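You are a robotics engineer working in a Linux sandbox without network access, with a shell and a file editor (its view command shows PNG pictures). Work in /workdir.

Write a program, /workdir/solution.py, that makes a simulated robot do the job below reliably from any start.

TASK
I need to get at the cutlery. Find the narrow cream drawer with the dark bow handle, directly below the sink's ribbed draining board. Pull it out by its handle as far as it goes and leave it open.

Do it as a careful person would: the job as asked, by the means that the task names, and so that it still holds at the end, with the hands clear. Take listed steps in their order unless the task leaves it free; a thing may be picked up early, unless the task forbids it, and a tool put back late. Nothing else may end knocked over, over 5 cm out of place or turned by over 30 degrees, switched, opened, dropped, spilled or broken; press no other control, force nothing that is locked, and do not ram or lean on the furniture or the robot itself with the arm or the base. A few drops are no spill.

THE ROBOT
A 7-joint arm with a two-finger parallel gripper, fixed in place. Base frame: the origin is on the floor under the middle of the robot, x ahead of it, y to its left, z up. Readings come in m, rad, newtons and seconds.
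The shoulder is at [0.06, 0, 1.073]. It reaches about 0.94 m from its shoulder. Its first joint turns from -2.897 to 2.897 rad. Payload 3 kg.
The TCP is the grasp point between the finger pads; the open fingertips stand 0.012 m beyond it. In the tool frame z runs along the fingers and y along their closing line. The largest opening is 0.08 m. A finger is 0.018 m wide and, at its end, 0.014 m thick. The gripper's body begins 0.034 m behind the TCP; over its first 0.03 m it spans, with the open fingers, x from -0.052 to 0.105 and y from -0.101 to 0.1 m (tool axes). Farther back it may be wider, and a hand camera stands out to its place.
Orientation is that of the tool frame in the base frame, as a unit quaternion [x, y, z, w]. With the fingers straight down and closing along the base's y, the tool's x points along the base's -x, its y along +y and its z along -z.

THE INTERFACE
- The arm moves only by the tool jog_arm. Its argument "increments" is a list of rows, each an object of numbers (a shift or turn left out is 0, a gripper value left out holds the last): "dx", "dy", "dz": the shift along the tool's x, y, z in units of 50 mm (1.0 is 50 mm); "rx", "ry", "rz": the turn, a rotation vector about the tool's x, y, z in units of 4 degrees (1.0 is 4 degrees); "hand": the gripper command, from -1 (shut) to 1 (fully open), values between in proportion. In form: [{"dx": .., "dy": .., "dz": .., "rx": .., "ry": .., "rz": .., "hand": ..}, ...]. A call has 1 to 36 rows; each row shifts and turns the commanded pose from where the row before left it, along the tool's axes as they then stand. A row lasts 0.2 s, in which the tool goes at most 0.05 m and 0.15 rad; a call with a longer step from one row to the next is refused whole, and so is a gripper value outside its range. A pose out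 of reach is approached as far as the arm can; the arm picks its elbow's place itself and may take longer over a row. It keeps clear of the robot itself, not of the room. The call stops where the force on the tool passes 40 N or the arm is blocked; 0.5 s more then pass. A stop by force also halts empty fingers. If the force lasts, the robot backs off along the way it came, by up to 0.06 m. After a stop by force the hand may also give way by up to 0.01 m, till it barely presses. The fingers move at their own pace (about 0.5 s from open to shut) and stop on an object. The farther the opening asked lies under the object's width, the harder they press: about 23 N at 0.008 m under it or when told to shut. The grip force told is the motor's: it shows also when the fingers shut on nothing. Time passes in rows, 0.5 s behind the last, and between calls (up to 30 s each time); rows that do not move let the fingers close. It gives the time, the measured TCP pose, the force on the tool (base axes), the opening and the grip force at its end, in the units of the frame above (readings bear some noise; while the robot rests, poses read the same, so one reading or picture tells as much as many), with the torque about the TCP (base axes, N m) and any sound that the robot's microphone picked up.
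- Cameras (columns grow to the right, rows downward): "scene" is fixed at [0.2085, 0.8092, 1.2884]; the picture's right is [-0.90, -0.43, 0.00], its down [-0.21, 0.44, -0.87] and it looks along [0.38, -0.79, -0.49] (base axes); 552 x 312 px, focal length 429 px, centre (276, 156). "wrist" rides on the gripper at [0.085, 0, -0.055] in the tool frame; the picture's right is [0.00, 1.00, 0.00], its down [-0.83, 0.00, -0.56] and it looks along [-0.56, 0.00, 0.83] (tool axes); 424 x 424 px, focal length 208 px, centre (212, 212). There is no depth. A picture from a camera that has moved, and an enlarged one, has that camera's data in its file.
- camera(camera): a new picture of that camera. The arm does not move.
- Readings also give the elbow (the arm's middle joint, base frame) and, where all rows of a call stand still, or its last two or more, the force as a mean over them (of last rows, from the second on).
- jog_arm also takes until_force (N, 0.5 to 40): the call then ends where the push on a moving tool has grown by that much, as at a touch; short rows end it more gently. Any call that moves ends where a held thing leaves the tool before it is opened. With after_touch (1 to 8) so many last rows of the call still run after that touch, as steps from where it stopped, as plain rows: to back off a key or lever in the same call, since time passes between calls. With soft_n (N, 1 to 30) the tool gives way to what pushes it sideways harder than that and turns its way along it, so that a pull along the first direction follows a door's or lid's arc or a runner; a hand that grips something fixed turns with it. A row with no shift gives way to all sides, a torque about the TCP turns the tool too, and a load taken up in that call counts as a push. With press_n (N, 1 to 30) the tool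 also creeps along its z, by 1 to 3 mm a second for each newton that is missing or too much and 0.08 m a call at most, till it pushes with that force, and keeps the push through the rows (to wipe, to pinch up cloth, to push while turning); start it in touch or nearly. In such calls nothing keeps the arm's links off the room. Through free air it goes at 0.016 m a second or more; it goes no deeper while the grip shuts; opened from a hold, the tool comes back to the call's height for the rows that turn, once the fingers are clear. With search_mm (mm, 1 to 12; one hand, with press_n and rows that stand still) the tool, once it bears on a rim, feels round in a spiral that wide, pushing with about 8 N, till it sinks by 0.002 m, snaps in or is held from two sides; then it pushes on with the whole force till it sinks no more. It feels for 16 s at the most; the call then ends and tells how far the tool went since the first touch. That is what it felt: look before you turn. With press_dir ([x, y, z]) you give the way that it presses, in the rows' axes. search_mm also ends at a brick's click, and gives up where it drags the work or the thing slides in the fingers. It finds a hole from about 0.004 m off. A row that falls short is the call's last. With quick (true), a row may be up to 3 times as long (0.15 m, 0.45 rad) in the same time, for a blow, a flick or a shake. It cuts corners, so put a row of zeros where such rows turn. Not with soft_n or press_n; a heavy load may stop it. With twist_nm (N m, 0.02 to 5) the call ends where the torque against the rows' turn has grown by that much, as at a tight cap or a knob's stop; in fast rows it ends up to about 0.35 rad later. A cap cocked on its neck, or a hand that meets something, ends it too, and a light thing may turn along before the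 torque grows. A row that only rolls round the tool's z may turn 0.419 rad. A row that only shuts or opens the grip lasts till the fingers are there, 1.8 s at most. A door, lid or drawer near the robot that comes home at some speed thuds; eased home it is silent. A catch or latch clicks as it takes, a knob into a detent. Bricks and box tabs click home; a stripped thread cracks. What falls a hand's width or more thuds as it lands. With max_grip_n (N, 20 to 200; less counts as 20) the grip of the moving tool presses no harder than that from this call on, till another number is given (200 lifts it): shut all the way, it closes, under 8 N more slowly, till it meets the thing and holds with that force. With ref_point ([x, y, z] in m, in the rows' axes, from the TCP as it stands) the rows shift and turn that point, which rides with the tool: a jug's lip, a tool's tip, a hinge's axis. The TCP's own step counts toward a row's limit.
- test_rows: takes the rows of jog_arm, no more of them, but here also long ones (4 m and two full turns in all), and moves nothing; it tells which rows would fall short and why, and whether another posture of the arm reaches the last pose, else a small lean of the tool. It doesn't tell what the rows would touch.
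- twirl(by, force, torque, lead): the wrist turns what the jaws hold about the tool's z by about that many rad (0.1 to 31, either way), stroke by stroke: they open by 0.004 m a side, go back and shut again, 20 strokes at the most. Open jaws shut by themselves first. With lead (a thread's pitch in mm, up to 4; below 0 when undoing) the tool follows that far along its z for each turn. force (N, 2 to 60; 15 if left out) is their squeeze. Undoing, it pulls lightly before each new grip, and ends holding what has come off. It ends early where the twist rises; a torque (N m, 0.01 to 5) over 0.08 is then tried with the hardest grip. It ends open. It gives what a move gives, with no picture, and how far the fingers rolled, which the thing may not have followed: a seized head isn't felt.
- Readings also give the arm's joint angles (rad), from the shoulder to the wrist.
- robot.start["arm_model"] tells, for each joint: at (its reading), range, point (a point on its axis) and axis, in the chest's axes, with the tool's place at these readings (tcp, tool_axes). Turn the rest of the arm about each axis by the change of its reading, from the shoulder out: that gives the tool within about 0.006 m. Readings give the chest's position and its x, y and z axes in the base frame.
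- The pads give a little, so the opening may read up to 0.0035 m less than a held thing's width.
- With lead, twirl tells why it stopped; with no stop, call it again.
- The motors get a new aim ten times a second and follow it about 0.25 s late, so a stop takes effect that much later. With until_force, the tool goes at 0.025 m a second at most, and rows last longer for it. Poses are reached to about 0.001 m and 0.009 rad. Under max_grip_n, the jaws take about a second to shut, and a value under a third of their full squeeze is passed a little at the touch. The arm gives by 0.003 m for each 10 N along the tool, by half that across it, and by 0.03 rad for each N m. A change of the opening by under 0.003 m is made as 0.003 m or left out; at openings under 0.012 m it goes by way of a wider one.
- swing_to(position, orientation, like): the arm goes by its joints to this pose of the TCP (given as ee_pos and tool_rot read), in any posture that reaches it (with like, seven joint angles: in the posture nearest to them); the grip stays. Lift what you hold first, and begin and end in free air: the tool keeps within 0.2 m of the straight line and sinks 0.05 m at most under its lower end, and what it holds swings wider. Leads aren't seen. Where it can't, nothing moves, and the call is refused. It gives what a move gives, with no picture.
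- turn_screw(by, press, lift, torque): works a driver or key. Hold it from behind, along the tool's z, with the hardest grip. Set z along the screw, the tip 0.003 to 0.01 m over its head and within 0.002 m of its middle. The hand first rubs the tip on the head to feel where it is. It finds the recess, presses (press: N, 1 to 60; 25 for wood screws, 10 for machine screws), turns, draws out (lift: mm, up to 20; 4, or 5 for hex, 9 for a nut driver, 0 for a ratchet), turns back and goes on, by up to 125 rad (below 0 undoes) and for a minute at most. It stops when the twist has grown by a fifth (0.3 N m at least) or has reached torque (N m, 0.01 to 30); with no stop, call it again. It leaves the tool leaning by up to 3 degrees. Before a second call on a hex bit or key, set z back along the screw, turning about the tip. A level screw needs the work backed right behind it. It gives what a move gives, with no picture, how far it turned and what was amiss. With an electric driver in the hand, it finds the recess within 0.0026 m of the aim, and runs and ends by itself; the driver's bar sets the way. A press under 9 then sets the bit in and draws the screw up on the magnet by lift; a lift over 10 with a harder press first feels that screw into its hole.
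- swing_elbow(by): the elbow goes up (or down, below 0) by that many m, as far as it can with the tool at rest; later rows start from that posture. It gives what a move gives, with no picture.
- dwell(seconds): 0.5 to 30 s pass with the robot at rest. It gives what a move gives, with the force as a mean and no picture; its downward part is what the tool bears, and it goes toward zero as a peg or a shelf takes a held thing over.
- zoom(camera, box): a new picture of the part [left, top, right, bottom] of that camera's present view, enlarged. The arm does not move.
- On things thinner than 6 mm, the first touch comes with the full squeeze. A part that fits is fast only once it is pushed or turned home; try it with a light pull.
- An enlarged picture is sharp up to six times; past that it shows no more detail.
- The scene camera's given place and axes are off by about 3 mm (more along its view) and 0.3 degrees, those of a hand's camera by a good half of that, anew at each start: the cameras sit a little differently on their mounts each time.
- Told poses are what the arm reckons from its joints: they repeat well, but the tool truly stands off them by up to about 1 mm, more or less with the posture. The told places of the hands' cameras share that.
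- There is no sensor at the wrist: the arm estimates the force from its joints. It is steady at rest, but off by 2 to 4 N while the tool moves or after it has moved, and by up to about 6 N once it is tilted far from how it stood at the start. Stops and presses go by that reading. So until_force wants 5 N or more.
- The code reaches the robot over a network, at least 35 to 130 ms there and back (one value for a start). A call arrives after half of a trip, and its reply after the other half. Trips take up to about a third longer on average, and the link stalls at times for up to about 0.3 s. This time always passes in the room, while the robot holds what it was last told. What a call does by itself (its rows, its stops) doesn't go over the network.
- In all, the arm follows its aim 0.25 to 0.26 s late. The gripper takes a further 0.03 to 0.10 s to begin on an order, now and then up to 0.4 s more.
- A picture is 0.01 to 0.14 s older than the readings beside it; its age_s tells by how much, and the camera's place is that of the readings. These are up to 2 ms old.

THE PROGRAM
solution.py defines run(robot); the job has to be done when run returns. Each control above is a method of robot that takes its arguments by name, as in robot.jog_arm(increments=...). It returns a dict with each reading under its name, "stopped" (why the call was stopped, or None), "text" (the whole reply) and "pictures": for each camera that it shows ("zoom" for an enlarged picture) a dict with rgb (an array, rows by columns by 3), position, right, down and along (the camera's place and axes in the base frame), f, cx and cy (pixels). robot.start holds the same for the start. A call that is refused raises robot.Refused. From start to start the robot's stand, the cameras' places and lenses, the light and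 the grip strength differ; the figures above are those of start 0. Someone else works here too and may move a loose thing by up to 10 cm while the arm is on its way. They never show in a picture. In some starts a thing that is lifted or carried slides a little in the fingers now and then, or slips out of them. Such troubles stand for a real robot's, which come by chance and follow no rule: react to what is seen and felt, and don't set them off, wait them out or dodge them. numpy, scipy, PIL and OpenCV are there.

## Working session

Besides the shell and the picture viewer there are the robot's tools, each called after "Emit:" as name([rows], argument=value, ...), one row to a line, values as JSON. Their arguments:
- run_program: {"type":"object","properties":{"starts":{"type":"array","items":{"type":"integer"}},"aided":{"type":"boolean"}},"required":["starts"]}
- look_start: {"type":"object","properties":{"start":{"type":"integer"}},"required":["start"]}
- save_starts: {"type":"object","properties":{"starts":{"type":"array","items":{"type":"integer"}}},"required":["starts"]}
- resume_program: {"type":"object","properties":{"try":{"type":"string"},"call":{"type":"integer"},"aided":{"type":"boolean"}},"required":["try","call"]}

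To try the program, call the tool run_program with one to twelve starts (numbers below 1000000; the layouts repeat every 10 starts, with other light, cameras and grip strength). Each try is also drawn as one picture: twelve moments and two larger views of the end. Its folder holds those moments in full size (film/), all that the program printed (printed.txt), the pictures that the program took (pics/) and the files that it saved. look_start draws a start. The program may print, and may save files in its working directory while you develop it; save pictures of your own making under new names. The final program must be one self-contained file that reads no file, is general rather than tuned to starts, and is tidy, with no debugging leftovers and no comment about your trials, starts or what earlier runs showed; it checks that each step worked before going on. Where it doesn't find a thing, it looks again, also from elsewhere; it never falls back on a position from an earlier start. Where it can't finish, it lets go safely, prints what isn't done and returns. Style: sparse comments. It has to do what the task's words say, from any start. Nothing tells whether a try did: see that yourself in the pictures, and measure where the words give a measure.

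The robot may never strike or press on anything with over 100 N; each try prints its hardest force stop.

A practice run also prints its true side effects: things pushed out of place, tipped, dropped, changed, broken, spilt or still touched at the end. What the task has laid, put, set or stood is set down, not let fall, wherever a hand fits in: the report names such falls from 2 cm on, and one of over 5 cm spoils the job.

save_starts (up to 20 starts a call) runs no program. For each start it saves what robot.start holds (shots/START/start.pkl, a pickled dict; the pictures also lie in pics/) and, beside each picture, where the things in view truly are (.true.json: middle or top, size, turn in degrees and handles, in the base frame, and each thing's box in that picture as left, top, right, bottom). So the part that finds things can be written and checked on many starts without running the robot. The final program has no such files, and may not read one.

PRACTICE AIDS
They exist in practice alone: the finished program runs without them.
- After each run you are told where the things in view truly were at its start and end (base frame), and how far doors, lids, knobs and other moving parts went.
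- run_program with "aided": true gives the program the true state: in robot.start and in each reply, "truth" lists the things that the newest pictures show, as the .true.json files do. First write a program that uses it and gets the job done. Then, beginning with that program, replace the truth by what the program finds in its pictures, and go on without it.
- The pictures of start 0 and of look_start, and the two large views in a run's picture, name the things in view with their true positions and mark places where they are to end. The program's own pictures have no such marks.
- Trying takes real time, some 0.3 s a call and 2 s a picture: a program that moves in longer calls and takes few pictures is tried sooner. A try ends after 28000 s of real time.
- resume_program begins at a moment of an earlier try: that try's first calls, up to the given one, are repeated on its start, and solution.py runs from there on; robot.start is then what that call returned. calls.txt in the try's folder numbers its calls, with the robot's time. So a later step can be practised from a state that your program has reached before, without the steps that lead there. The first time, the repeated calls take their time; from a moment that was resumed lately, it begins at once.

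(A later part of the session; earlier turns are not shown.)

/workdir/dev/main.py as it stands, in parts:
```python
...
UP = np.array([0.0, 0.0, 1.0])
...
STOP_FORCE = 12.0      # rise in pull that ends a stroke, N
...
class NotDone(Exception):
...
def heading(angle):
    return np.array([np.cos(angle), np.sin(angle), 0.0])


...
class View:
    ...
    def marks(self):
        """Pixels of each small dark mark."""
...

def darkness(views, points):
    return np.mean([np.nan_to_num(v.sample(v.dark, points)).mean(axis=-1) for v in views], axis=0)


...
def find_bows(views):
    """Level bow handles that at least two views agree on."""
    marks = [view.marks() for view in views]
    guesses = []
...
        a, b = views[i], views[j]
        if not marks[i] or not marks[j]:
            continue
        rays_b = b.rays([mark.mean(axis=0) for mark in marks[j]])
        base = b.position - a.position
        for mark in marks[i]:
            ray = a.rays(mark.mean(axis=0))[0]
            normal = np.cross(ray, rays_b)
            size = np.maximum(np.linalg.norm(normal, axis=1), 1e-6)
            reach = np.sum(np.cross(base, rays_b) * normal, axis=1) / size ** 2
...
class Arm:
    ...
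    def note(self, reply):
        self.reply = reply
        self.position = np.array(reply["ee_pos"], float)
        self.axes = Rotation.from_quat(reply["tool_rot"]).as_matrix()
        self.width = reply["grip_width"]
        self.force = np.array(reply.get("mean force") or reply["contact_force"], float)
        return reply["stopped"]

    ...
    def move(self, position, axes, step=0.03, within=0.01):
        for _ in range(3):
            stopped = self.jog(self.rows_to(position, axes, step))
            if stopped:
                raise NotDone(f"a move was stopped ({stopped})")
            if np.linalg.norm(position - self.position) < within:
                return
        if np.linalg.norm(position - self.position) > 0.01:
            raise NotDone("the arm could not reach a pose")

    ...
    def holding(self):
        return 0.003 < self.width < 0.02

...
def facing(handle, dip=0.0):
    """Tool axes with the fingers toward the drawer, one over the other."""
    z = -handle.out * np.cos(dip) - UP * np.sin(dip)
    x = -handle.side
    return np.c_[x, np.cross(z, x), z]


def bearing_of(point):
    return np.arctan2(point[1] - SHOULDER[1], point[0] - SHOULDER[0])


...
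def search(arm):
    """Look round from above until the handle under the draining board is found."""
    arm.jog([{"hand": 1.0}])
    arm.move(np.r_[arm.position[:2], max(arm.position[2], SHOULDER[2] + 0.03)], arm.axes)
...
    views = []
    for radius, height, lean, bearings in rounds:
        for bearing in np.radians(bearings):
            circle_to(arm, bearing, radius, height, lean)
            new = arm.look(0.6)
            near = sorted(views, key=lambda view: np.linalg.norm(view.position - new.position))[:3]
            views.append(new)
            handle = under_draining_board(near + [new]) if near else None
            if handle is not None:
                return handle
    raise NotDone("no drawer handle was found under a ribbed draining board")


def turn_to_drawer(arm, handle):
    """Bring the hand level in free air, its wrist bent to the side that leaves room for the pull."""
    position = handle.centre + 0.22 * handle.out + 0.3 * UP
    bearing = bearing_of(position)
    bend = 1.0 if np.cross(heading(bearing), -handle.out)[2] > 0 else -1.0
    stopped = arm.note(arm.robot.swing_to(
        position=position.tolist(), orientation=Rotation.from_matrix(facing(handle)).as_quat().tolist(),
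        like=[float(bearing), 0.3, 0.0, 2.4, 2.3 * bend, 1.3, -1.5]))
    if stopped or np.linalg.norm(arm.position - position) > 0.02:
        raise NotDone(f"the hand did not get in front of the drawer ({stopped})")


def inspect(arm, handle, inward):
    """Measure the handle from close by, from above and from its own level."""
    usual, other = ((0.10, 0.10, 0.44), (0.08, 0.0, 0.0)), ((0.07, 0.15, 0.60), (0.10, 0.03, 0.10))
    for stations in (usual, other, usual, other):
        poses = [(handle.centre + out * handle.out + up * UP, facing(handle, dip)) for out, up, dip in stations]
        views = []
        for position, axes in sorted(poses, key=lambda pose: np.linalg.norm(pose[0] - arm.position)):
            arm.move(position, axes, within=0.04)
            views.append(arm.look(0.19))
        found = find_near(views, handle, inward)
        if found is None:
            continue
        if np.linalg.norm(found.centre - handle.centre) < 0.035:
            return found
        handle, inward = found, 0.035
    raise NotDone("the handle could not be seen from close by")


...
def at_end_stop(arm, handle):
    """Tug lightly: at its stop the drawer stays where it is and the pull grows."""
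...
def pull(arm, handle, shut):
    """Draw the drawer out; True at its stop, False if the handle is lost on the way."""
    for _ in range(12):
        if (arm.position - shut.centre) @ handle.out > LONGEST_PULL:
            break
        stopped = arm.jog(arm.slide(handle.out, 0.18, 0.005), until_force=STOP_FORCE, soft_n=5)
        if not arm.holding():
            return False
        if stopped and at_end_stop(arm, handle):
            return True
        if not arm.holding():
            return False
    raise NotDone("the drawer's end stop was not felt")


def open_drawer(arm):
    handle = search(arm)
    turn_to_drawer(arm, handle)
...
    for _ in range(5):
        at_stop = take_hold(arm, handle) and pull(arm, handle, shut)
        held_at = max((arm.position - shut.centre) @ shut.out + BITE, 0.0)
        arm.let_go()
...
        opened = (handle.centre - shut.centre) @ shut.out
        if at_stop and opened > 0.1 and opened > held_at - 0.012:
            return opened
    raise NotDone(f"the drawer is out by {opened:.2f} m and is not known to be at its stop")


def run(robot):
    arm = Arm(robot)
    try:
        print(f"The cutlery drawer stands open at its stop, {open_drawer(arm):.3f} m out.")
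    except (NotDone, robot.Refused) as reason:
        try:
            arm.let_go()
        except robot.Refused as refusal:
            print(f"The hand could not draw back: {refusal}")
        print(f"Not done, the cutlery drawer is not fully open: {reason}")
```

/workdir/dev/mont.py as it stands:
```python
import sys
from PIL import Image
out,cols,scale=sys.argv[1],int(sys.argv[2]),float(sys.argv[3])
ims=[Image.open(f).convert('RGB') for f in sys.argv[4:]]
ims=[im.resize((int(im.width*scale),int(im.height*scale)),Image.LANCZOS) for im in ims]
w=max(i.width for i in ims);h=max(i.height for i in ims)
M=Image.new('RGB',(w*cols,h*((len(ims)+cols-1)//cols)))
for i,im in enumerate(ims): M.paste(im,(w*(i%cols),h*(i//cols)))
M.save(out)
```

View /workdir/runs/009_start2/film.png

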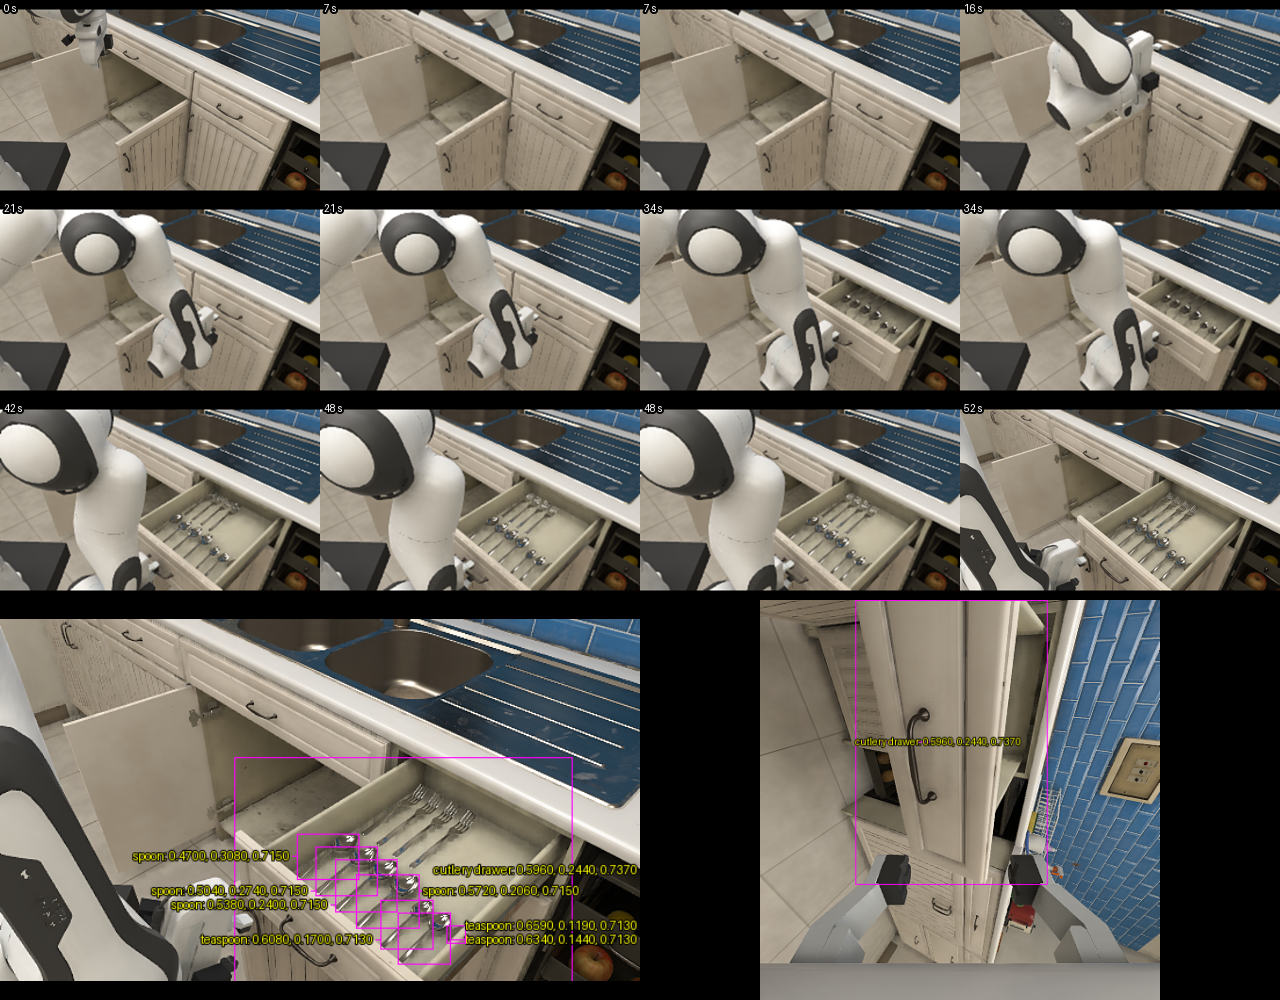

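```bash
cd /workdir; cat runs/009_start2/calls.txt; ls runs/009_start2/film; python dev/mont.py m.png 3 1.0 runs/009_start16/film/*.png
```

```text
1 0.8 s jog_arm
2 2.5 s jog_arm
3 4.7 s jog_arm
4 6.6 s jog_arm
5 6.6 s camera
6 8.2 s jog_arm
7 8.2 s camera
8 10.5 s jog_arm
9 10.5 s camera
10 16.0 s swing_to
11 18.2 s jog_arm
12 18.2 s camera
13 19.8 s jog_arm
14 19.9 s camera
15 21.3 s jog_arm
16 22.5 s jog_arm
17 24.6 s jog_arm
18 26.1 s jog_arm
19 33.9 s jog_arm
20 41.6 s jog_arm
21 43.4 s jog_arm
22 44.3 s jog_arm
23 46.3 s jog_arm
24 48.0 s jog_arm
25 49.4 s jog_arm
26 50.1 s jog_arm
27 50.2 s camera
28 51.8 s jog_arm
29 51.8 s camera
00_0s.png
01_7s.png
02_7s.png
03_16s.png
04_21s.png
05_21s.png
06_34s.png
07_34s.png
08_42s.png
09_48s.png
10_48s.png
11_52s.png
```

View /workdir/m.png

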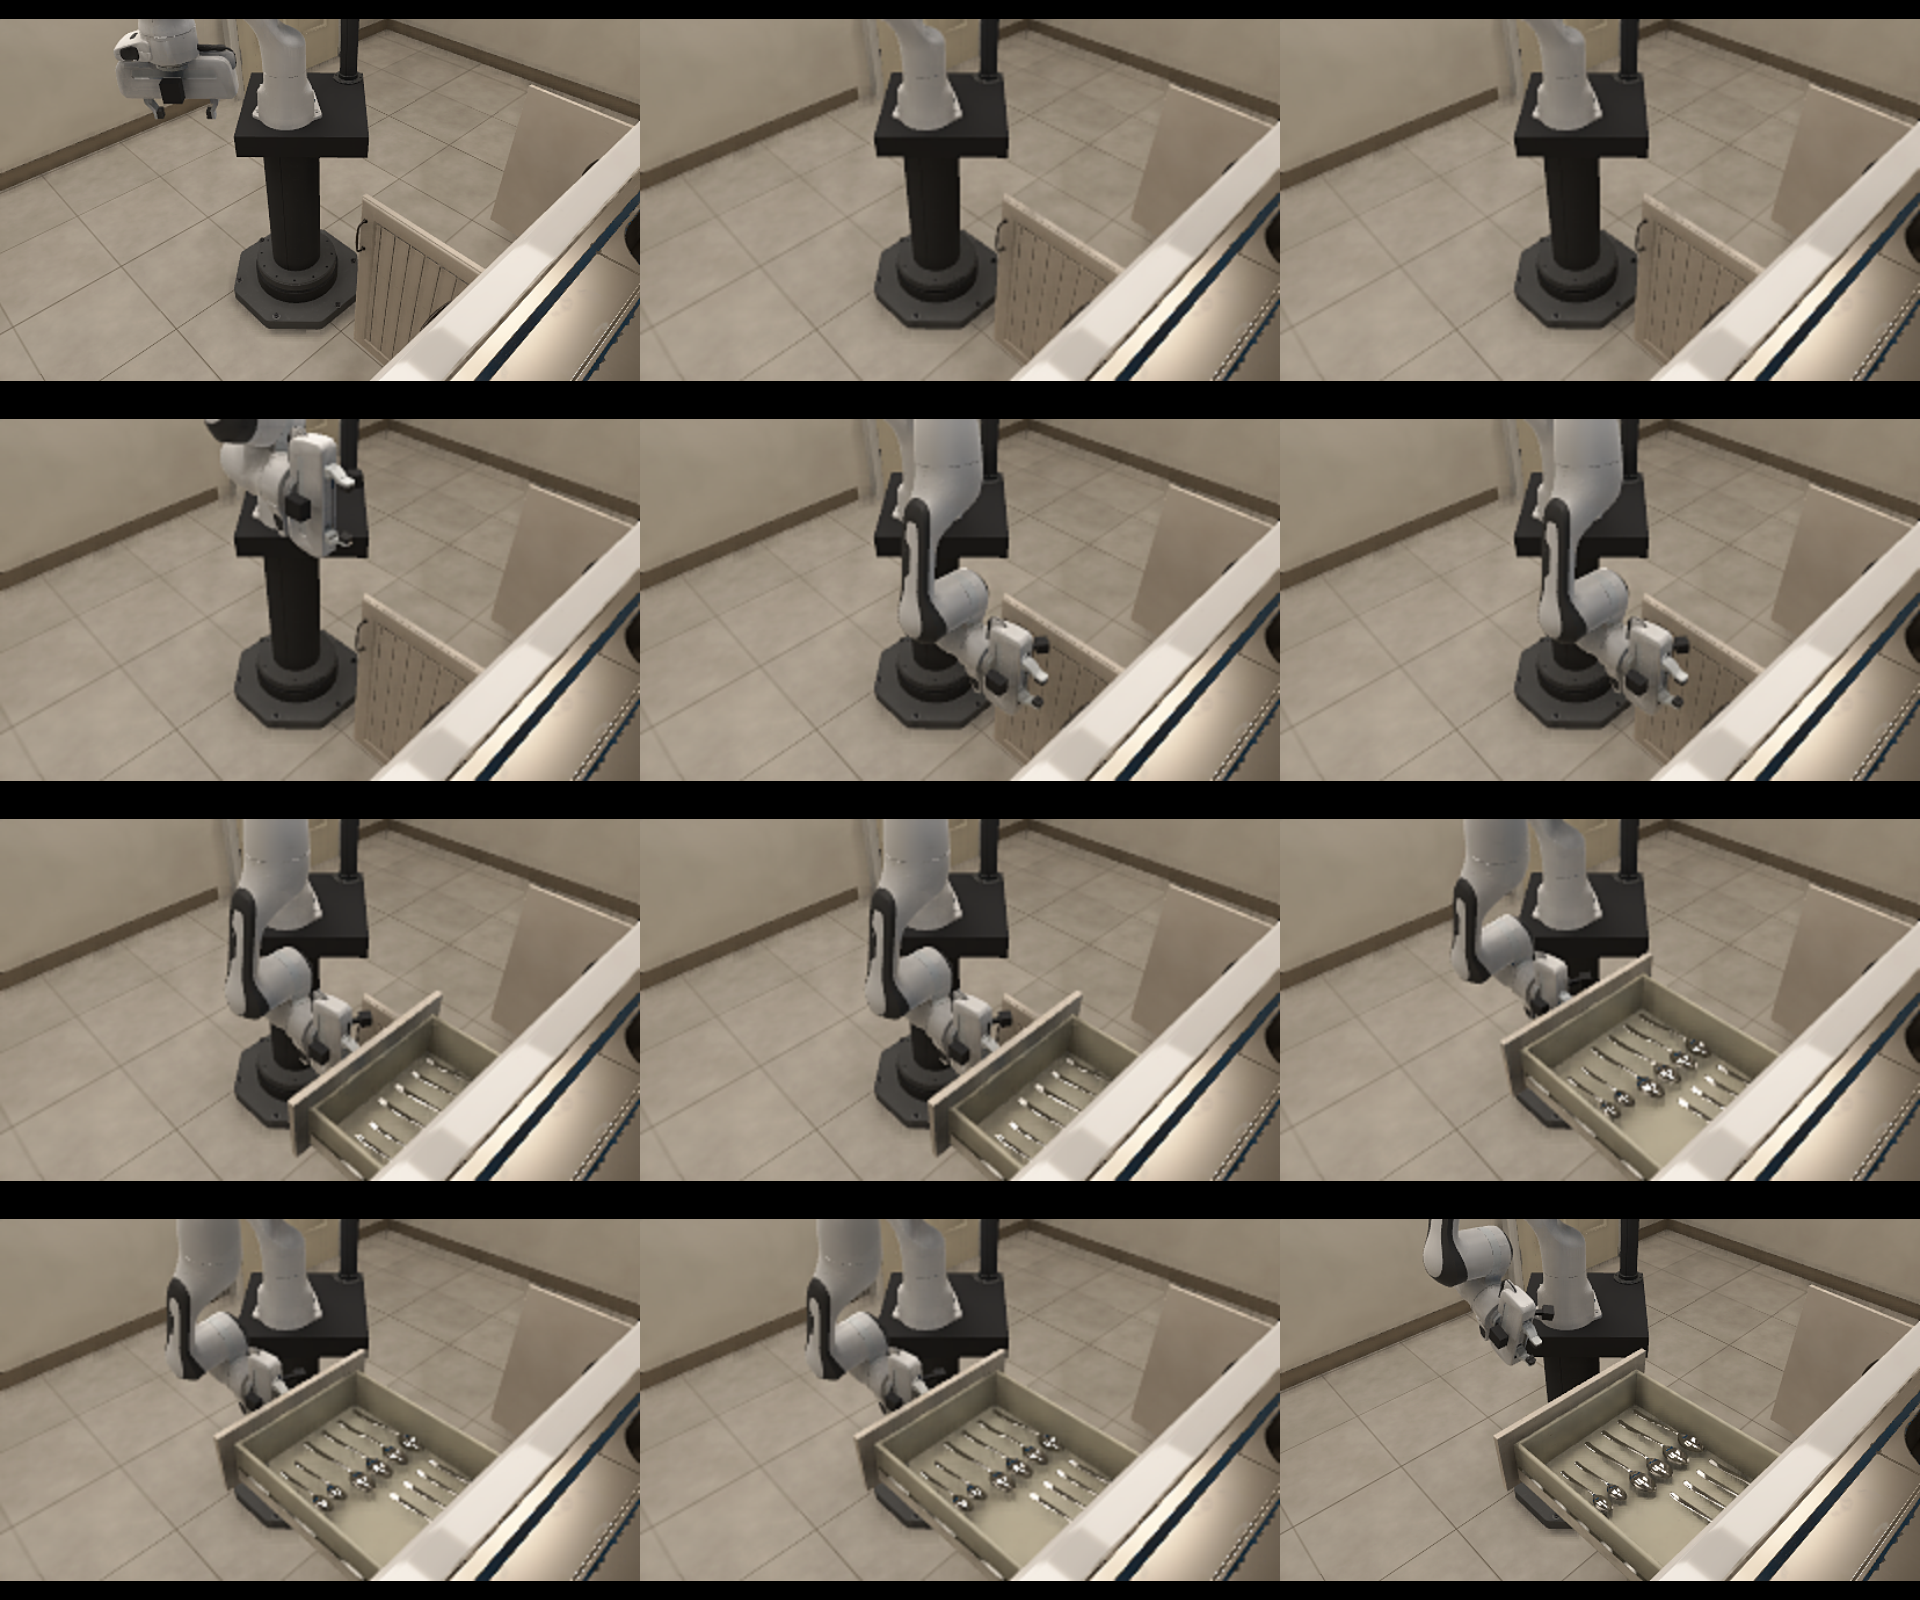

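```bash
cd /workdir; cat > dev/faults.py <<'E'

_run=run
class Faulty:
    def __init__(s,robot):
        s.r=robot; s.Refused=robot.Refused; s.start=robot.start; s.pulls=0; s.pics=0; s.close=0; s.swung=False; s.appr=0
        s.mode={4831:'other',5415:'slip1',2607:'round2',4120:'round3',2711:'miss',4822:'slipend',4527:'blind'}[round(robot.start['ee_pos'][0]*1e4)]
        print('FAULT',s.mode)
    def swing_to(s,**k): s.swung=True; return s.r.swing_to(**k)
    def camera(s,**k):
        r=s.r.camera(**k); s.pics+=1; s.close+=s.swung
        blank=(s.mode=='round2' and s.pics<=7) or (s.mode=='round3' and s.pics<=15) or (s.mode=='other' and s.close in (1,2,5,6)) or s.mode=='blind'
        if blank: r['pictures']['wrist']['rgb']=np.full((424,424,3),120,np.uint8)
        return r
    def jog_arm(s,**k):
        if k.get('until_force')==8:
            s.appr+=1
            if s.mode=='miss' and s.appr==1: k['increments']=k['increments'][:2]
        if k.get('until_force')==STOP_FORCE:
            s.pulls+=1
            if s.mode=='slip1' and s.pulls in (1,2):
                s.r.jog_arm(**dict(k,increments=k['increments'][:20])); s.r.jog_arm(increments=[{'hand':0}])
                s.r.jog_arm(increments=[{'dz':-0.5}]*(2 if s.pulls==1 else 6)); return s.r.jog_arm(increments=[{'hand':-1}])
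            if s.mode=='slipend' and s.pulls==3:
                r=s.r.jog_arm(increments=k['increments'][:14]); print('overpull',r['stopped'],r['grip_width'],r['contact_force']); return r
        r=s.r.jog_arm(**k)
        if r['stopped'] or 'out of reach' in r['text']: print(r['time'],r['stopped'],[l for l in r['text'].split('\n') if 'reach' in l])
        return r
def run(robot): _run(Faulty(robot))
E
cat dev/main.py dev/faults.py > solution.py
```

```text
(no output)
```

Emit:
run_program(starts=[0,1,2,3,4,5,6], aided=true)

```text
start 0: the program ran to its end; ended at 57 s after 36 calls; force stops 0; side effects: none; picture: runs/010_start0/film.png
truly, at the start (base frame, m): cutlery drawer middle [0.864, 0.443, 0.737], slid to 0.0 (shut 0.0, open 0.38)
truly, at the end (base frame, m): cutlery drawer middle [0.596, 0.174, 0.737], slid to 0.3799 (shut 0.0, open 0.38); teaspoon middle [0.608, 0.099, 0.713], turned 45.0 degrees; spoon middle [0.572, 0.135, 0.715], turned 45.0 degrees; spoon middle [0.538, 0.169, 0.715], turned 45.0 degrees; teaspoon middle [0.634, 0.074, 0.713], turned 45.0 degrees; teaspoon middle [0.659, 0.048, 0.713], turned 45.0 degrees
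truly, parts that move: cutlery drawer slides from 0 (shut) to 380 (open) mm: 0 at the start, 0 to 380 on the way, 379.9 at the end; narrow cupboard door turns from 0 (shut) to 105 (open) degrees: 0 at the start, 0 to 0 on the way, 0 at the end; right sink door turns from 0 (shut) to 105 (open) degrees: 89 at the start, 89 to 89 on the way, 89 at the end
FAULT other
44.9 stopped in row 6: the force on the tool changed by as much as was asked; the commanded pose now lies on the row's line, as far along as the tool got []
The cutlery drawer stands open at its stop, 0.380 m out.

start 1: the program ran to its end; ended at 92 s after 63 calls; force stops 0; side effects: none; picture: runs/010_start1/film.png
truly, at the start (base frame, m): cutlery drawer middle [0.935, 0.513, 0.737], slid to 0.0 (shut 0.0, open 0.38)
truly, at the end (base frame, m): cutlery drawer middle [0.666, 0.245, 0.737], slid to 0.3799 (shut 0.0, open 0.38); teaspoon middle [0.679, 0.17, 0.713], turned 45.0 degrees; spoon middle [0.643, 0.206, 0.715], turned 45.0 degrees; spoon middle [0.609, 0.24, 0.715], turned 45.0 degrees; teaspoon middle [0.704, 0.145, 0.713], turned 45.0 degrees; spoon middle [0.575, 0.274, 0.715], turned 45.0 degrees; teaspoon middle [0.73, 0.119, 0.713], turned 45.0 degrees
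truly, parts that move: cutlery drawer slides from 0 (shut) to 380 (open) mm: 0 at the start, 0 to 380 on the way, 379.9 at the end; narrow cupboard door turns from 0 (shut) to 105 (open) degrees: 0 at the start, 0 to 0 on the way, 0 at the end; right sink door turns from 0 (shut) to 105 (open) degrees: 89 at the start, 89 to 89 on the way, 89 at the end
FAULT slip1
83.5 stopped in row 3: the force on the tool changed by as much as was asked; the commanded pose now lies on the row's line, as far along as the tool got []
The cutlery drawer stands open at its stop, 0.379 m out.

start 2: the program ran to its end; ended at 80 s after 51 calls; force stops 0; side effects: none; picture: runs/010_start2/film.png
truly, at the start (base frame, m): cutlery drawer middle [0.864, 0.513, 0.737], slid to 0.0 (shut 0.0, open 0.38)
truly, at the end (base frame, m): cutlery drawer middle [0.596, 0.244, 0.737], slid to 0.38 (shut 0.0, open 0.38); teaspoon middle [0.608, 0.17, 0.713], turned 45.0 degrees; spoon middle [0.572, 0.206, 0.715], turned 45.0 degrees; spoon middle [0.538, 0.24, 0.715], turned 45.0 degrees; teaspoon middle [0.634, 0.144, 0.713], turned 45.0 degrees; spoon middle [0.504, 0.274, 0.715], turned 45.0 degrees; teaspoon middle [0.659, 0.119, 0.713], turned 45.0 degrees; spoon middle [0.47, 0.308, 0.715], turned 45.0 degrees
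truly, parts that move: cutlery drawer slides from 0 (shut) to 380 (open) mm: 0 at the start, 0 to 380 on the way, 380 at the end; narrow cupboard door turns from 0 (shut) to 105 (open) degrees: 0 at the start, 0 to 0 on the way, 0 at the end; right sink door turns from 0 (shut) to 105 (open) degrees: 89 at the start, 89 to 89 on the way, 89 at the end
FAULT round2
70.4 stopped in row 6: the force on the tool changed by as much as was asked; the commanded pose now lies on the row's line, as far along as the tool got []
The cutlery drawer stands open at its stop, 0.381 m out.

start 3: the program ran to its end; ended at 84 s after 61 calls; force stops 0; side effects: none; picture: runs/010_start3/film.png
truly, at the start (base frame, m): cutlery drawer middle [0.864, 0.443, 0.737], slid to 0.0 (shut 0.0, open 0.38)
truly, at the end (base frame, m): cutlery drawer middle [0.596, 0.174, 0.737], slid to 0.3799 (shut 0.0, open 0.38); teaspoon middle [0.608, 0.099, 0.713], turned 45.0 degrees; spoon middle [0.572, 0.135, 0.715], turned 45.0 degrees; spoon middle [0.538, 0.169, 0.715], turned 45.0 degrees; teaspoon middle [0.634, 0.074, 0.713], turned 45.0 degrees; spoon middle [0.504, 0.203, 0.715], turned 45.0 degrees; spoon middle [0.47, 0.237, 0.715], turned 45.0 degrees
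truly, parts that move: cutlery drawer slides from 0 (shut) to 380 (open) mm: 0 at the start, 0 to 380 on the way, 379.9 at the end; narrow cupboard door turns from 0 (shut) to 105 (open) degrees: 0 at the start, 0 to 0 on the way, 0 at the end; right sink door turns from 0 (shut) to 105 (open) degrees: 89 at the start, 89 to 89 on the way, 89 at the end
FAULT round3
75.5 stopped in row 6: the force on the tool changed by as much as was asked; the commanded pose now lies on the row's line, as far along as the tool got []
The cutlery drawer stands open at its stop, 0.380 m out.

start 4: the program ran to its end; ended at 64 s after 39 calls; force stops 0; side effects: none; picture: runs/010_start4/film.png
truly, at the start (base frame, m): cutlery drawer middle [0.935, 0.513, 0.737], slid to 0.0 (shut 0.0, open 0.38)
truly, at the end (base frame, m): cutlery drawer middle [0.666, 0.245, 0.737], slid to 0.3799 (shut 0.0, open 0.38); teaspoon middle [0.679, 0.17, 0.713], turned 45.0 degrees; spoon middle [0.643, 0.206, 0.715], turned 45.0 degrees; spoon middle [0.609, 0.24, 0.715], turned 45.0 degrees; teaspoon middle [0.704, 0.145, 0.713], turned 45.0 degrees; spoon middle [0.575, 0.274, 0.715], turned 45.0 degrees; spoon middle [0.541, 0.308, 0.715], turned 45.0 degrees
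truly, parts that move: cutlery drawer slides from 0 (shut) to 380 (open) mm: 0 at the start, 0 to 380 on the way, 379.9 at the end; narrow cupboard door turns from 0 (shut) to 105 (open) degrees: 0 at the start, 0 to 0 on the way, 0 at the end; right sink door turns from 0 (shut) to 105 (open) degrees: 89 at the start, 89 to 89 on the way, 89 at the end
FAULT miss
54.9 stopped in row 6: the force on the tool changed by as much as was asked; the commanded pose now lies on the row's line, as far along as the tool got []
The cutlery drawer stands open at its stop, 0.379 m out.

start 5: the program ran to its end; ended at 48 s after 28 calls; force stops 1, the hardest at 46 N; side effects: none; picture: runs/010_start5/film.png
truly, at the start (base frame, m): cutlery drawer middle [0.864, 0.513, 0.737], slid to 0.0 (shut 0.0, open 0.38)
truly, at the end (base frame, m): cutlery drawer middle [0.596, 0.245, 0.737], slid to 0.38 (shut 0.0, open 0.38); teaspoon middle [0.608, 0.17, 0.713], turned 45.0 degrees; spoon middle [0.572, 0.206, 0.715], turned 45.0 degrees; spoon middle [0.538, 0.24, 0.715], turned 45.0 degrees; spoon middle [0.504, 0.274, 0.715], turned 45.0 degrees; spoon middle [0.47, 0.308, 0.715], turned 45.0 degrees
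truly, parts that move: cutlery drawer slides from 0 (shut) to 380 (open) mm: 0 at the start, 0 to 380 on the way, 380 at the end; narrow cupboard door turns from 0 (shut) to 105 (open) degrees: 0 at the start, 0 to 0 on the way, 0 at the end; right sink door turns from 0 (shut) to 105 (open) degrees: 89 at the start, 89 to 89 on the way, 89 at the end
FAULT slipend
overpull stopped in row 9: the force on the tool passed its limit at 46 N (the readings are from after the stop); the commanded pose is now the measured one 0.0083 [4.0, 2.1, -1.2]
The cutlery drawer stands open at its stop, 0.380 m out.

start 6: the program ran to its end; ended at 48 s after 48 calls; force stops 0; side effects: none; picture: runs/010_start6/film.png
truly, at the start (base frame, m): cutlery drawer middle [0.864, 0.443, 0.737], slid to 0.0 (shut 0.0, open 0.38)
truly, at the end (base frame, m): cutlery drawer middle [0.864, 0.443, 0.737], slid to 0.0 (shut 0.0, open 0.38)
truly, parts that move: cutlery drawer slides from 0 (shut) to 380 (open) mm: 0 at the start, 0 to 0 on the way, 0 at the end
FAULT blind
Not done, the cutlery drawer is not fully open: no drawer handle was found under a ribbed draining board
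```

```bash
cd /workdir; python - <<'E'
s=open('dev/main.py').read()
def rep(a,b):
    global s
    assert a in s,a
    s=s.replace(a,b)
a=s.index('def turn_to_drawer'); b=s.index('def inspect(')
s=s[:a]+'''def turn_to_drawer(arm, handle):
    """Bring the hand level in free air, its wrist bent to the side that leaves room for the pull."""
    orientation = Rotation.from_matrix(facing(handle)).as_quat().tolist()
    for out, up in ((0.22, 0.30), (0.18, 0.36), (0.27, 0.24)):
        position = handle.centre + out * handle.out + up * UP
        bearing = float(bearing_of(position))
        bend = 2.3 if np.cross(heading(bearing), -handle.out)[2] > 0 else -2.3
        try:
            stopped = arm.note(arm.robot.swing_to(position=position.tolist(), orientation=orientation,
                                                  like=[bearing, 0.3, 0.0, 2.4, bend, 1.3, -1.5]))
        except arm.robot.Refused:
            continue
        if stopped:
            raise NotDone(f"the swing to the drawer was stopped ({stopped})")
        if np.linalg.norm(arm.position - position) < 0.02:
            return
    raise NotDone("the hand did not get in front of the drawer")


'''+s[b:]
rep('''        self.reply = reply
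''','')
rep('''            if np.linalg.norm(position - self.position) < within:
                return
        if np.linalg.norm(position - self.position) > 0.01:
''','''            miss = np.linalg.norm(position - self.position)
            if miss < within:
                return
        if miss > 0.01:
''')
rep('''        if not arm.holding():
            return False
        if stopped and at_end_stop(arm, handle):
''','''        if stopped and arm.holding() and at_end_stop(arm, handle):
''')
rep('Not done, the cutlery drawer is not fully open: {reason}','Not done: the cutlery drawer is not known to be fully open, because {reason}.')
rep('''    raise NotDone(f"the drawer is out by {opened:.2f} m and is not known to be at its stop")''','''    raise NotDone(f"repeated pulls left it {opened:.2f} m out with no end stop confirmed")''')
rep('''def darkness(views, points):
''','''def darkness(views, points):
    """Mean darkness along a curve, or along each of many."""
''')
rep('''    marks = [view.marks() for view in views]
    guesses = []
    for i, j in permutations(range(len(views)), 2):
''','''    marks = [view.marks() for view in views]
    guesses = []
    # Marks whose rays meet give a height to try.
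    for i, j in permutations(range(len(views)), 2):
''')
rep('''    rounds = ((0.45''','''    # Radius, height over the shoulder, lean and bearings in degrees.
    rounds = ((0.45''')
rep('''    usual, other = (''','''    # Distance out from the handle, height over it and dip of the fingers.
    usual, other = (''')
open('dev/main.py','w').write(s)
E
cp dev/main.py solution.py; python -m py_compile solution.py; awk 'length>120' solution.py; cat solution.py
```

```text
"""Find the drawer under the ribbed draining board and pull it fully open by its bow handle."""
from dataclasses import dataclass, replace
from itertools import combinations, permutations, product

import cv2
import numpy as np
from scipy.ndimage import gaussian_filter1d, map_coordinates
from scipy.optimize import minimize
from scipy.signal import find_peaks
from scipy.spatial.transform import Rotation

UP = np.array([0.0, 0.0, 1.0])
SHOULDER = np.array([0.06, 0.0, 1.073])
FINGER_ROW = 0.23      # the fingers hide the wrist picture from this many focal lengths below its centre
BAR = 0.008            # thickness of a bow handle, m
WORKTOP = 0.12         # usual height of a worktop over the handle of a top drawer, m
BITE = 0.003           # the TCP goes this far past the middle of the bar, m
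AJAR = 0.3             # gripper command for an opening of about 0.05 m
STOP_FORCE = 12.0      # rise in pull that ends a stroke, N
LONGEST_PULL = 0.6     # no kitchen drawer runs farther, m


class NotDone(Exception):
    pass


@dataclass(frozen=True)
class Handle:
    """A level bow: the middle of its bar, the heading of the drawer's way out, half its span."""
    centre: np.ndarray
    yaw: float
    half: float

    @property
    def out(self):
        return heading(self.yaw)

    @property
    def side(self):
        return np.cross(UP, self.out)

    def outline(self):
        u = np.r_[[-1, -1, -1, -0.97, -0.9], np.linspace(-0.8, 0.8, 13), [0.9, 0.97, 1, 1, 1]]
        leg = np.array([0.5, 0.39, 0.28, 0.18, 0.1])
        v = np.r_[leg, 0.08 * u[5:-5] ** 2, leg[::-1]]
        return self.centre + self.half * (np.outer(u, self.side) - np.outer(v, self.out))

    def hollow(self):
        u = np.linspace(-0.6, 0.6, 7)
        return self.centre + self.half * (np.outer(u, self.side) - 0.4 * self.out)


def heading(angle):
    return np.array([np.cos(angle), np.sin(angle), 0.0])


# ---------------------------------------------------------------- seeing

class View:
    """A wrist picture with a map of thin dark marks on pale ground, for handles at about this distance."""

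    def __init__(self, picture, distance):
        self.position = np.asarray(picture["position"], float)
        self.axes = np.array([picture[k] for k in ("right", "down", "along")], float)
        self.f = picture["f"]
        self.centre = np.array([picture["cx"], picture["cy"]]) - 0.5
        self.grey = np.asarray(picture["rgb"], np.float32).mean(axis=2)
        self.last_row = int(self.centre[1] + FINGER_ROW * self.f)

        thickness = BAR * self.f / distance
        matt = cv2.morphologyEx(self.grey, cv2.MORPH_OPEN, disc(thickness / 2.5))
        ground = cv2.morphologyEx(cv2.GaussianBlur(matt, (0, 0), 0.8), cv2.MORPH_CLOSE, disc(3.5 * thickness))
        pale = ground > 0.55 * np.median(self.grey[:self.last_row])
        self.dark = cv2.GaussianBlur(np.clip(1 - matt / (ground + 1), 0, 1) * pale, (0, 0), max(0.6, thickness / 4))

    def sample(self, image, points):
        """Values of a picture-sized map at points in space; NaN where they aren't seen."""
        local = (points - self.position) @ self.axes.T
        depth = np.maximum(local[..., 2], 1e-3)
        col, row = (self.centre[i] + self.f * local[..., i] / depth for i in (0, 1))
        seen = (local[..., 2] > 0.02) & (col >= 0) & (col <= image.shape[1] - 1) & (row >= 0) & (row <= self.last_row)
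        return np.where(seen, map_coordinates(image, [row, col], order=1), np.nan)

    def rays(self, pixels):
        flat = (np.atleast_2d(pixels) - self.centre) / self.f
        rays = np.c_[flat, np.ones(len(flat))] @ self.axes
        return rays / np.linalg.norm(rays, axis=1, keepdims=True)

    def on_level(self, pixels, height):
        rays = self.rays(pixels)
        return self.position + rays * ((height - self.position[2]) / np.minimum(rays[:, 2:], -1e-3))

    def marks(self):
        """Pixels of each small dark mark."""
        found = []
        for level in (0.14, 0.19, 0.25, 0.33, 0.42):
            mask = (self.dark[:self.last_row] > level).astype(np.uint8)
            count, labels, stats, _ = cv2.connectedComponentsWithStats(mask)
            for i in range(1, count):
                if 15 < np.hypot(*stats[i, 2:4]) < 110 and stats[i, 4] > 20:
                    found.append(np.argwhere(labels == i)[:, ::-1].astype(float))
        return found


def disc(size):
    size = 2 * int(size / 2) + 1
    return cv2.getStructuringElement(cv2.MORPH_ELLIPSE, (size, size))


def level_grid(origin, handle, across, back):
    return origin + across[None, :, None] * handle.side - back[:, None, None] * handle.out


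def darkness(views, points):
    """Mean darkness along a curve, or along each of many."""
    return np.mean([np.nan_to_num(v.sample(v.dark, points)).mean(axis=-1) for v in views], axis=0)


def shows_bow(view, handle):
    line = view.sample(view.dark, handle.outline())
    hollow = view.sample(view.dark, handle.hollow())
    if np.isnan(line).any() or np.isnan(hollow).any():
        return False
    return line.mean() > 0.18 and np.percentile(line, 15) > 0.1 and hollow.mean() < 0.5 * line.mean()


def fit(views, handle, may_turn):
    """Lay the bow on the dark marks of all the views at once."""
    def moved(x):
        return Handle(handle.centre + x[:3], handle.yaw + (15 * x[4] if may_turn else 0), handle.half + x[3])

    size = 5 if may_turn else 4
    simplex = np.r_[np.zeros((1, size)), 0.003 * np.eye(size)]
    best = minimize(lambda x: -darkness(views, moved(x).outline()), simplex[0], method="Nelder-Mead",
                    options=dict(initial_simplex=simplex, xatol=1e-4, fatol=1e-4, maxfev=400))
    return moved(best.x)


def bow_from_mark(view, mark, height):
    """The handle that a mark would be if it lay level at this height, or None."""
    points = view.on_level(mark, height)
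    middle = points.mean(axis=0)
    out = np.cross(np.linalg.svd(points - middle, full_matrices=False)[2][0], UP)
    out *= np.sign(out @ (view.position - middle))
    u, v = (points - middle) @ np.cross(UP, out), (points - middle) @ out
    if not (0.07 < np.ptp(u) < 0.2 and 0.015 < np.ptp(v) < 0.07):
        return None
    mid, half = (u.max() + u.min()) / 2, (np.ptp(u) - BAR) / 2
    bar = v[abs(u - mid) < 0.4 * half]
    if len(bar) == 0:
        return None
    return Handle(middle + mid * np.cross(UP, out) + np.median(bar) * out, np.arctan2(out[1], out[0]), half)


def find_bows(views):
    """Level bow handles that at least two views agree on."""
    marks = [view.marks() for view in views]
    guesses = []
    # Marks whose rays meet give a height to try.
    for i, j in permutations(range(len(views)), 2):
        a, b = views[i], views[j]
        if not marks[i] or not marks[j]:
            continue
        rays_b = b.rays([mark.mean(axis=0) for mark in marks[j]])
        base = b.position - a.position
        for mark in marks[i]:
            ray = a.rays(mark.mean(axis=0))[0]
            normal = np.cross(ray, rays_b)
            size = np.maximum(np.linalg.norm(normal, axis=1), 1e-6)
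            reach = np.sum(np.cross(base, rays_b) * normal, axis=1) / size ** 2
            for distance in reach[(abs(normal @ base) / size < 0.012) & (reach > 0.2) & (reach < 1.1)]:
                guess = bow_from_mark(a, mark, a.position[2] + distance * ray[2])
                if guess is not None:
                    score = min(darkness([v], guess.outline()) - darkness([v], guess.hollow()) for v in (a, b))
                    guesses.append((score, guess, (a, b)))

    def known(handle):
        return any(np.linalg.norm(handle.centre - bow.centre) < 0.04 for bow in bows)

    bows = []
    for score, guess, pair in sorted(guesses, key=lambda g: -g[0])[:60]:
        if score < 0.05 or known(guess):
            continue
        bow = fit(pair, guess, may_turn=True)
        witnesses = [view for view in views if shows_bow(view, bow)]
        if len(witnesses) >= 2 and 0.035 < bow.half < 0.1 and not known(bow):
            bows.append(square_up(witnesses, fit(witnesses, bow, may_turn=True)))
    return bows


def square_up(views, handle):
    """Take the way out from the long level edges of the drawer and the worktop."""
    def crispness(yaw):
        grid = level_grid(handle.centre, replace(handle, yaw=yaw),
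                          np.arange(-0.2, 0.2, 0.005), np.arange(0.035, 0.5, 0.002))
        total = 0.0
        for view in views:
            steps = np.nan_to_num(np.diff(np.log(view.sample(view.grey, grid) + 10), axis=0))
            total += np.sum(steps.mean(axis=1) ** 2)
        return total

    yaw = handle.yaw
    for span in (10.0, 1.0):
        yaw = max(yaw + np.radians(np.linspace(-span, span, 21)), key=crispness)
    return replace(handle, yaw=yaw)


def rib_strength(view, handle):
    """Contrast of the faintest of four evenly spaced bright lines that cross right over the handle."""
    back = np.arange(0.08, 0.58, 0.003)
    top = view.sample(view.grey, level_grid(handle.centre + WORKTOP * UP, handle, np.linspace(-0.1, 0.1, 60), back))
    seen = ~np.isnan(top).any(axis=1)
    if seen.mean() < 0.7:
        return 0.0
    back, top = back[seen], top[seen]
    halves = [gaussian_filter1d(np.log(part.mean(axis=1) + 10), 1.0) for part in np.hsplit(top, 2)]
    peaks, _ = find_peaks(halves[0] + halves[1], prominence=0.08)
    peaks = peaks[(peaks >= 8) & (peaks < len(back) - 8)]
    contrast = [min(h[p] - max(h[p - 8:p].min(), h[p:p + 9].min()) for h in halves) for p in peaks]
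    best = 0.0
    for four in combinations(range(len(peaks)), 4):
        gaps = np.diff(back[peaks[list(four)]])
        if 0.025 < gaps.mean() < 0.11 and np.ptp(gaps) < 0.15 * gaps.mean():
            best = max(best, min(contrast[k] for k in four))
    return best


def under_draining_board(views):
    """The handle that has ribs over it in at least two views, or None."""
    bows = [bow for bow in find_bows(views) if sum(rib_strength(view, bow) > 0.07 for view in views) >= 2]
    return max(bows, key=lambda bow: darkness(views, bow.outline()), default=None)


def find_near(views, handle, inward):
    """The handle in close views, up to this far in from where it is expected, or None."""
    steps = np.array(list(product(np.arange(-inward, 0.035, 0.004), np.arange(-0.02, 0.021, 0.004),
                                  np.arange(-0.033, 0.034, 0.003))))
    shifts = steps @ np.array([handle.out, handle.side, UP])
    shift = shifts[np.argmax(darkness(views, handle.outline() + shifts[:, None]))]
    found = fit(views, replace(handle, centre=handle.centre + shift), may_turn=False)
    clear = all(darkness([view], found.outline()) > 0.3 for view in views)
    return found if clear and any(shows_bow(view, found) for view in views) else None


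# ---------------------------------------------------------------- moving

class Arm:
    def __init__(self, robot):
        self.robot = robot
        self.way_out = None
        self.note(robot.start)

    def note(self, reply):
        self.position = np.array(reply["ee_pos"], float)
        self.axes = Rotation.from_quat(reply["tool_rot"]).as_matrix()
        self.width = reply["grip_width"]
        self.force = np.array(reply.get("mean force") or reply["contact_force"], float)
        return reply["stopped"]

    def jog(self, rows, **options):
        for first in range(0, len(rows), 36):
            stopped = self.note(self.robot.jog_arm(increments=rows[first:first + 36], **options))
            if stopped:
                return stopped
        return None

    def rows_to(self, position, axes, step):
        shift = position - self.position
        turn = Rotation.from_matrix(self.axes.T @ axes).as_rotvec()
        count = int(max(1, np.ceil(np.linalg.norm(shift) / step), np.ceil(np.linalg.norm(turn) / 0.1)))
        now = [self.axes @ Rotation.from_rotvec(turn * i / count).as_matrix() for i in range(count)]
        return [row(frame.T @ shift / count, turn / count) for frame in now]

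    def move(self, position, axes, step=0.03, within=0.01):
        for _ in range(3):
            stopped = self.jog(self.rows_to(position, axes, step))
            if stopped:
                raise NotDone(f"a move was stopped ({stopped})")
            miss = np.linalg.norm(position - self.position)
            if miss < within:
                return
        if miss > 0.01:
            raise NotDone("the arm could not reach a pose")

    def slide(self, direction, length, step):
        """Rows for a straight shift."""
        count = max(1, round(length / step))
        return [row(self.axes.T @ direction * length / count)] * count

    def grip(self, command, **options):
        self.jog([{"hand": command}, {}, {}], **options)

    def holding(self):
        return 0.003 < self.width < 0.02

    def look(self, distance):
        return View(self.robot.camera(camera="wrist")["pictures"]["wrist"], distance)

    def let_go(self):
        """Open the hand and draw it straight back from the drawer."""
        if self.way_out is not None:
            self.grip(AJAR)
            self.jog(self.slide(self.way_out, 0.06, 0.015))
            self.way_out = None


def row(shift, turn=(0, 0, 0)):
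    values = np.r_[np.asarray(shift) / 0.05, np.degrees(turn) / 4]
    return dict(zip(("dx", "dy", "dz", "rx", "ry", "rz"), map(float, values)))


def overlooking(bearing, lean):
    """Tool axes with the fingers down, leaning outward."""
    z = heading(bearing) * np.sin(lean) - UP * np.cos(lean)
    y = np.cross(UP, heading(bearing))
    return np.c_[np.cross(y, z), y, z]


def facing(handle, dip=0.0):
    """Tool axes with the fingers toward the drawer, one over the other."""
    z = -handle.out * np.cos(dip) - UP * np.sin(dip)
    x = -handle.side
    return np.c_[x, np.cross(z, x), z]


def bearing_of(point):
    return np.arctan2(point[1] - SHOULDER[1], point[0] - SHOULDER[0])


# ---------------------------------------------------------------- the job

def circle_to(arm, bearing, radius, height, lean):
    """Go round the shoulder, high over the worktop."""
    start = bearing_of(arm.position)
    legs = int(np.ceil(abs(bearing - start) / 0.7)) or 1
    for angle in np.linspace(start, bearing, legs + 1)[1:]:
        arm.move(SHOULDER + radius * heading(angle) + height * UP, overlooking(angle, lean), step=0.04, within=0.03)


def search(arm):
    """Look round from above until the handle under the draining board is found."""
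    arm.jog([{"hand": 1.0}])
    arm.move(np.r_[arm.position[:2], max(arm.position[2], SHOULDER[2] + 0.03)], arm.axes)
    # Radius, height over the shoulder, lean and bearings in degrees.
    rounds = ((0.45, 0.18, 0.48, (0, 25, 50, 75, -25, -50, -75)),
              (0.50, 0.12, 0.48, (-88, -63, -38, -13, 12, 37, 62, 87)),
              (0.42, 0.28, 0.40, (80, 55, 30, 5, -20, -45, -70)))
    views = []
    for radius, height, lean, bearings in rounds:
        for bearing in np.radians(bearings):
            circle_to(arm, bearing, radius, height, lean)
            new = arm.look(0.6)
            near = sorted(views, key=lambda view: np.linalg.norm(view.position - new.position))[:3]
            views.append(new)
            handle = under_draining_board(near + [new]) if near else None
            if handle is not None:
                return handle
    raise NotDone("no drawer handle was found under a ribbed draining board")


def turn_to_drawer(arm, handle):
    """Bring the hand level in free air, its wrist bent to the side that leaves room for the pull."""
    orientation = Rotation.from_matrix(facing(handle)).as_quat().tolist()
    for out, up in ((0.22, 0.30), (0.18, 0.36), (0.27, 0.24)):
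        position = handle.centre + out * handle.out + up * UP
        bearing = float(bearing_of(position))
        bend = 2.3 if np.cross(heading(bearing), -handle.out)[2] > 0 else -2.3
        try:
            stopped = arm.note(arm.robot.swing_to(position=position.tolist(), orientation=orientation,
                                                  like=[bearing, 0.3, 0.0, 2.4, bend, 1.3, -1.5]))
        except arm.robot.Refused:
            continue
        if stopped:
            raise NotDone(f"the swing to the drawer was stopped ({stopped})")
        if np.linalg.norm(arm.position - position) < 0.02:
            return
    raise NotDone("the hand did not get in front of the drawer")


def inspect(arm, handle, inward):
    """Measure the handle from close by, from above and from its own level."""
    # Distance out from the handle, height over it and dip of the fingers.
    usual, other = ((0.10, 0.10, 0.44), (0.08, 0.0, 0.0)), ((0.07, 0.15, 0.60), (0.10, 0.03, 0.10))
    for stations in (usual, other, usual, other):
        poses = [(handle.centre + out * handle.out + up * UP, facing(handle, dip)) for out, up, dip in stations]
        views = []
        for position, axes in sorted(poses, key=lambda pose: np.linalg.norm(pose[0] - arm.position)):
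            arm.move(position, axes, within=0.04)
            views.append(arm.look(0.19))
        found = find_near(views, handle, inward)
        if found is None:
            continue
        if np.linalg.norm(found.centre - handle.centre) < 0.035:
            return found
        handle, inward = found, 0.035
    raise NotDone("the handle could not be seen from close by")


def take_hold(arm, handle):
    axes = facing(handle)
    arm.grip(AJAR)
    arm.move(handle.centre + 0.035 * handle.out, axes, step=0.02, within=0.002)
    arm.way_out = handle.out
    touched = arm.jog(arm.rows_to(handle.centre - BITE * handle.out, axes, 0.005), until_force=8)
    if touched and (arm.position - handle.centre) @ handle.out > 0.002:
        return False
    arm.grip(-1.0, soft_n=4)
    return arm.holding()


def at_end_stop(arm, handle):
    """Tug lightly: at its stop the drawer stays where it is and the pull grows."""
    arm.jog([{}, {}])
    position, force = arm.position, arm.force
    arm.jog(arm.slide(handle.out, 0.005, 0.001) + [{}, {}])
    followed = (arm.position - position) @ handle.out
    return arm.holding() and followed < 0.003 and (force - arm.force) @ handle.out > 5


def pull(arm, handle, shut):
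    """Draw the drawer out; True at its stop, False if the handle is lost on the way."""
    for _ in range(12):
        if (arm.position - shut.centre) @ handle.out > LONGEST_PULL:
            break
        stopped = arm.jog(arm.slide(handle.out, 0.18, 0.005), until_force=STOP_FORCE, soft_n=5)
        if stopped and arm.holding() and at_end_stop(arm, handle):
            return True
        if not arm.holding():
            return False
    raise NotDone("the drawer's end stop was not felt")


def open_drawer(arm):
    handle = search(arm)
    turn_to_drawer(arm, handle)
    handle = shut = inspect(arm, handle, inward=0.035)
    for _ in range(5):
        at_stop = take_hold(arm, handle) and pull(arm, handle, shut)
        held_at = max((arm.position - shut.centre) @ shut.out + BITE, 0.0)
        arm.let_go()
        handle = inspect(arm, replace(shut, centre=shut.centre + held_at * shut.out), inward=held_at + 0.035)
        opened = (handle.centre - shut.centre) @ shut.out
        if at_stop and opened > 0.1 and opened > held_at - 0.012:
            return opened
    raise NotDone(f"repeated pulls left it {opened:.2f} m out with no end stop confirmed")


def run(robot):
    arm = Arm(robot)
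    try:
        print(f"The cutlery drawer stands open at its stop, {open_drawer(arm):.3f} m out.")
    except (NotDone, robot.Refused) as reason:
        try:
            arm.let_go()
        except robot.Refused as refusal:
            print(f"The hand could not draw back: {refusal}")
        print(f"Not done: the cutlery drawer is not known to be fully open, because {reason}.")
```

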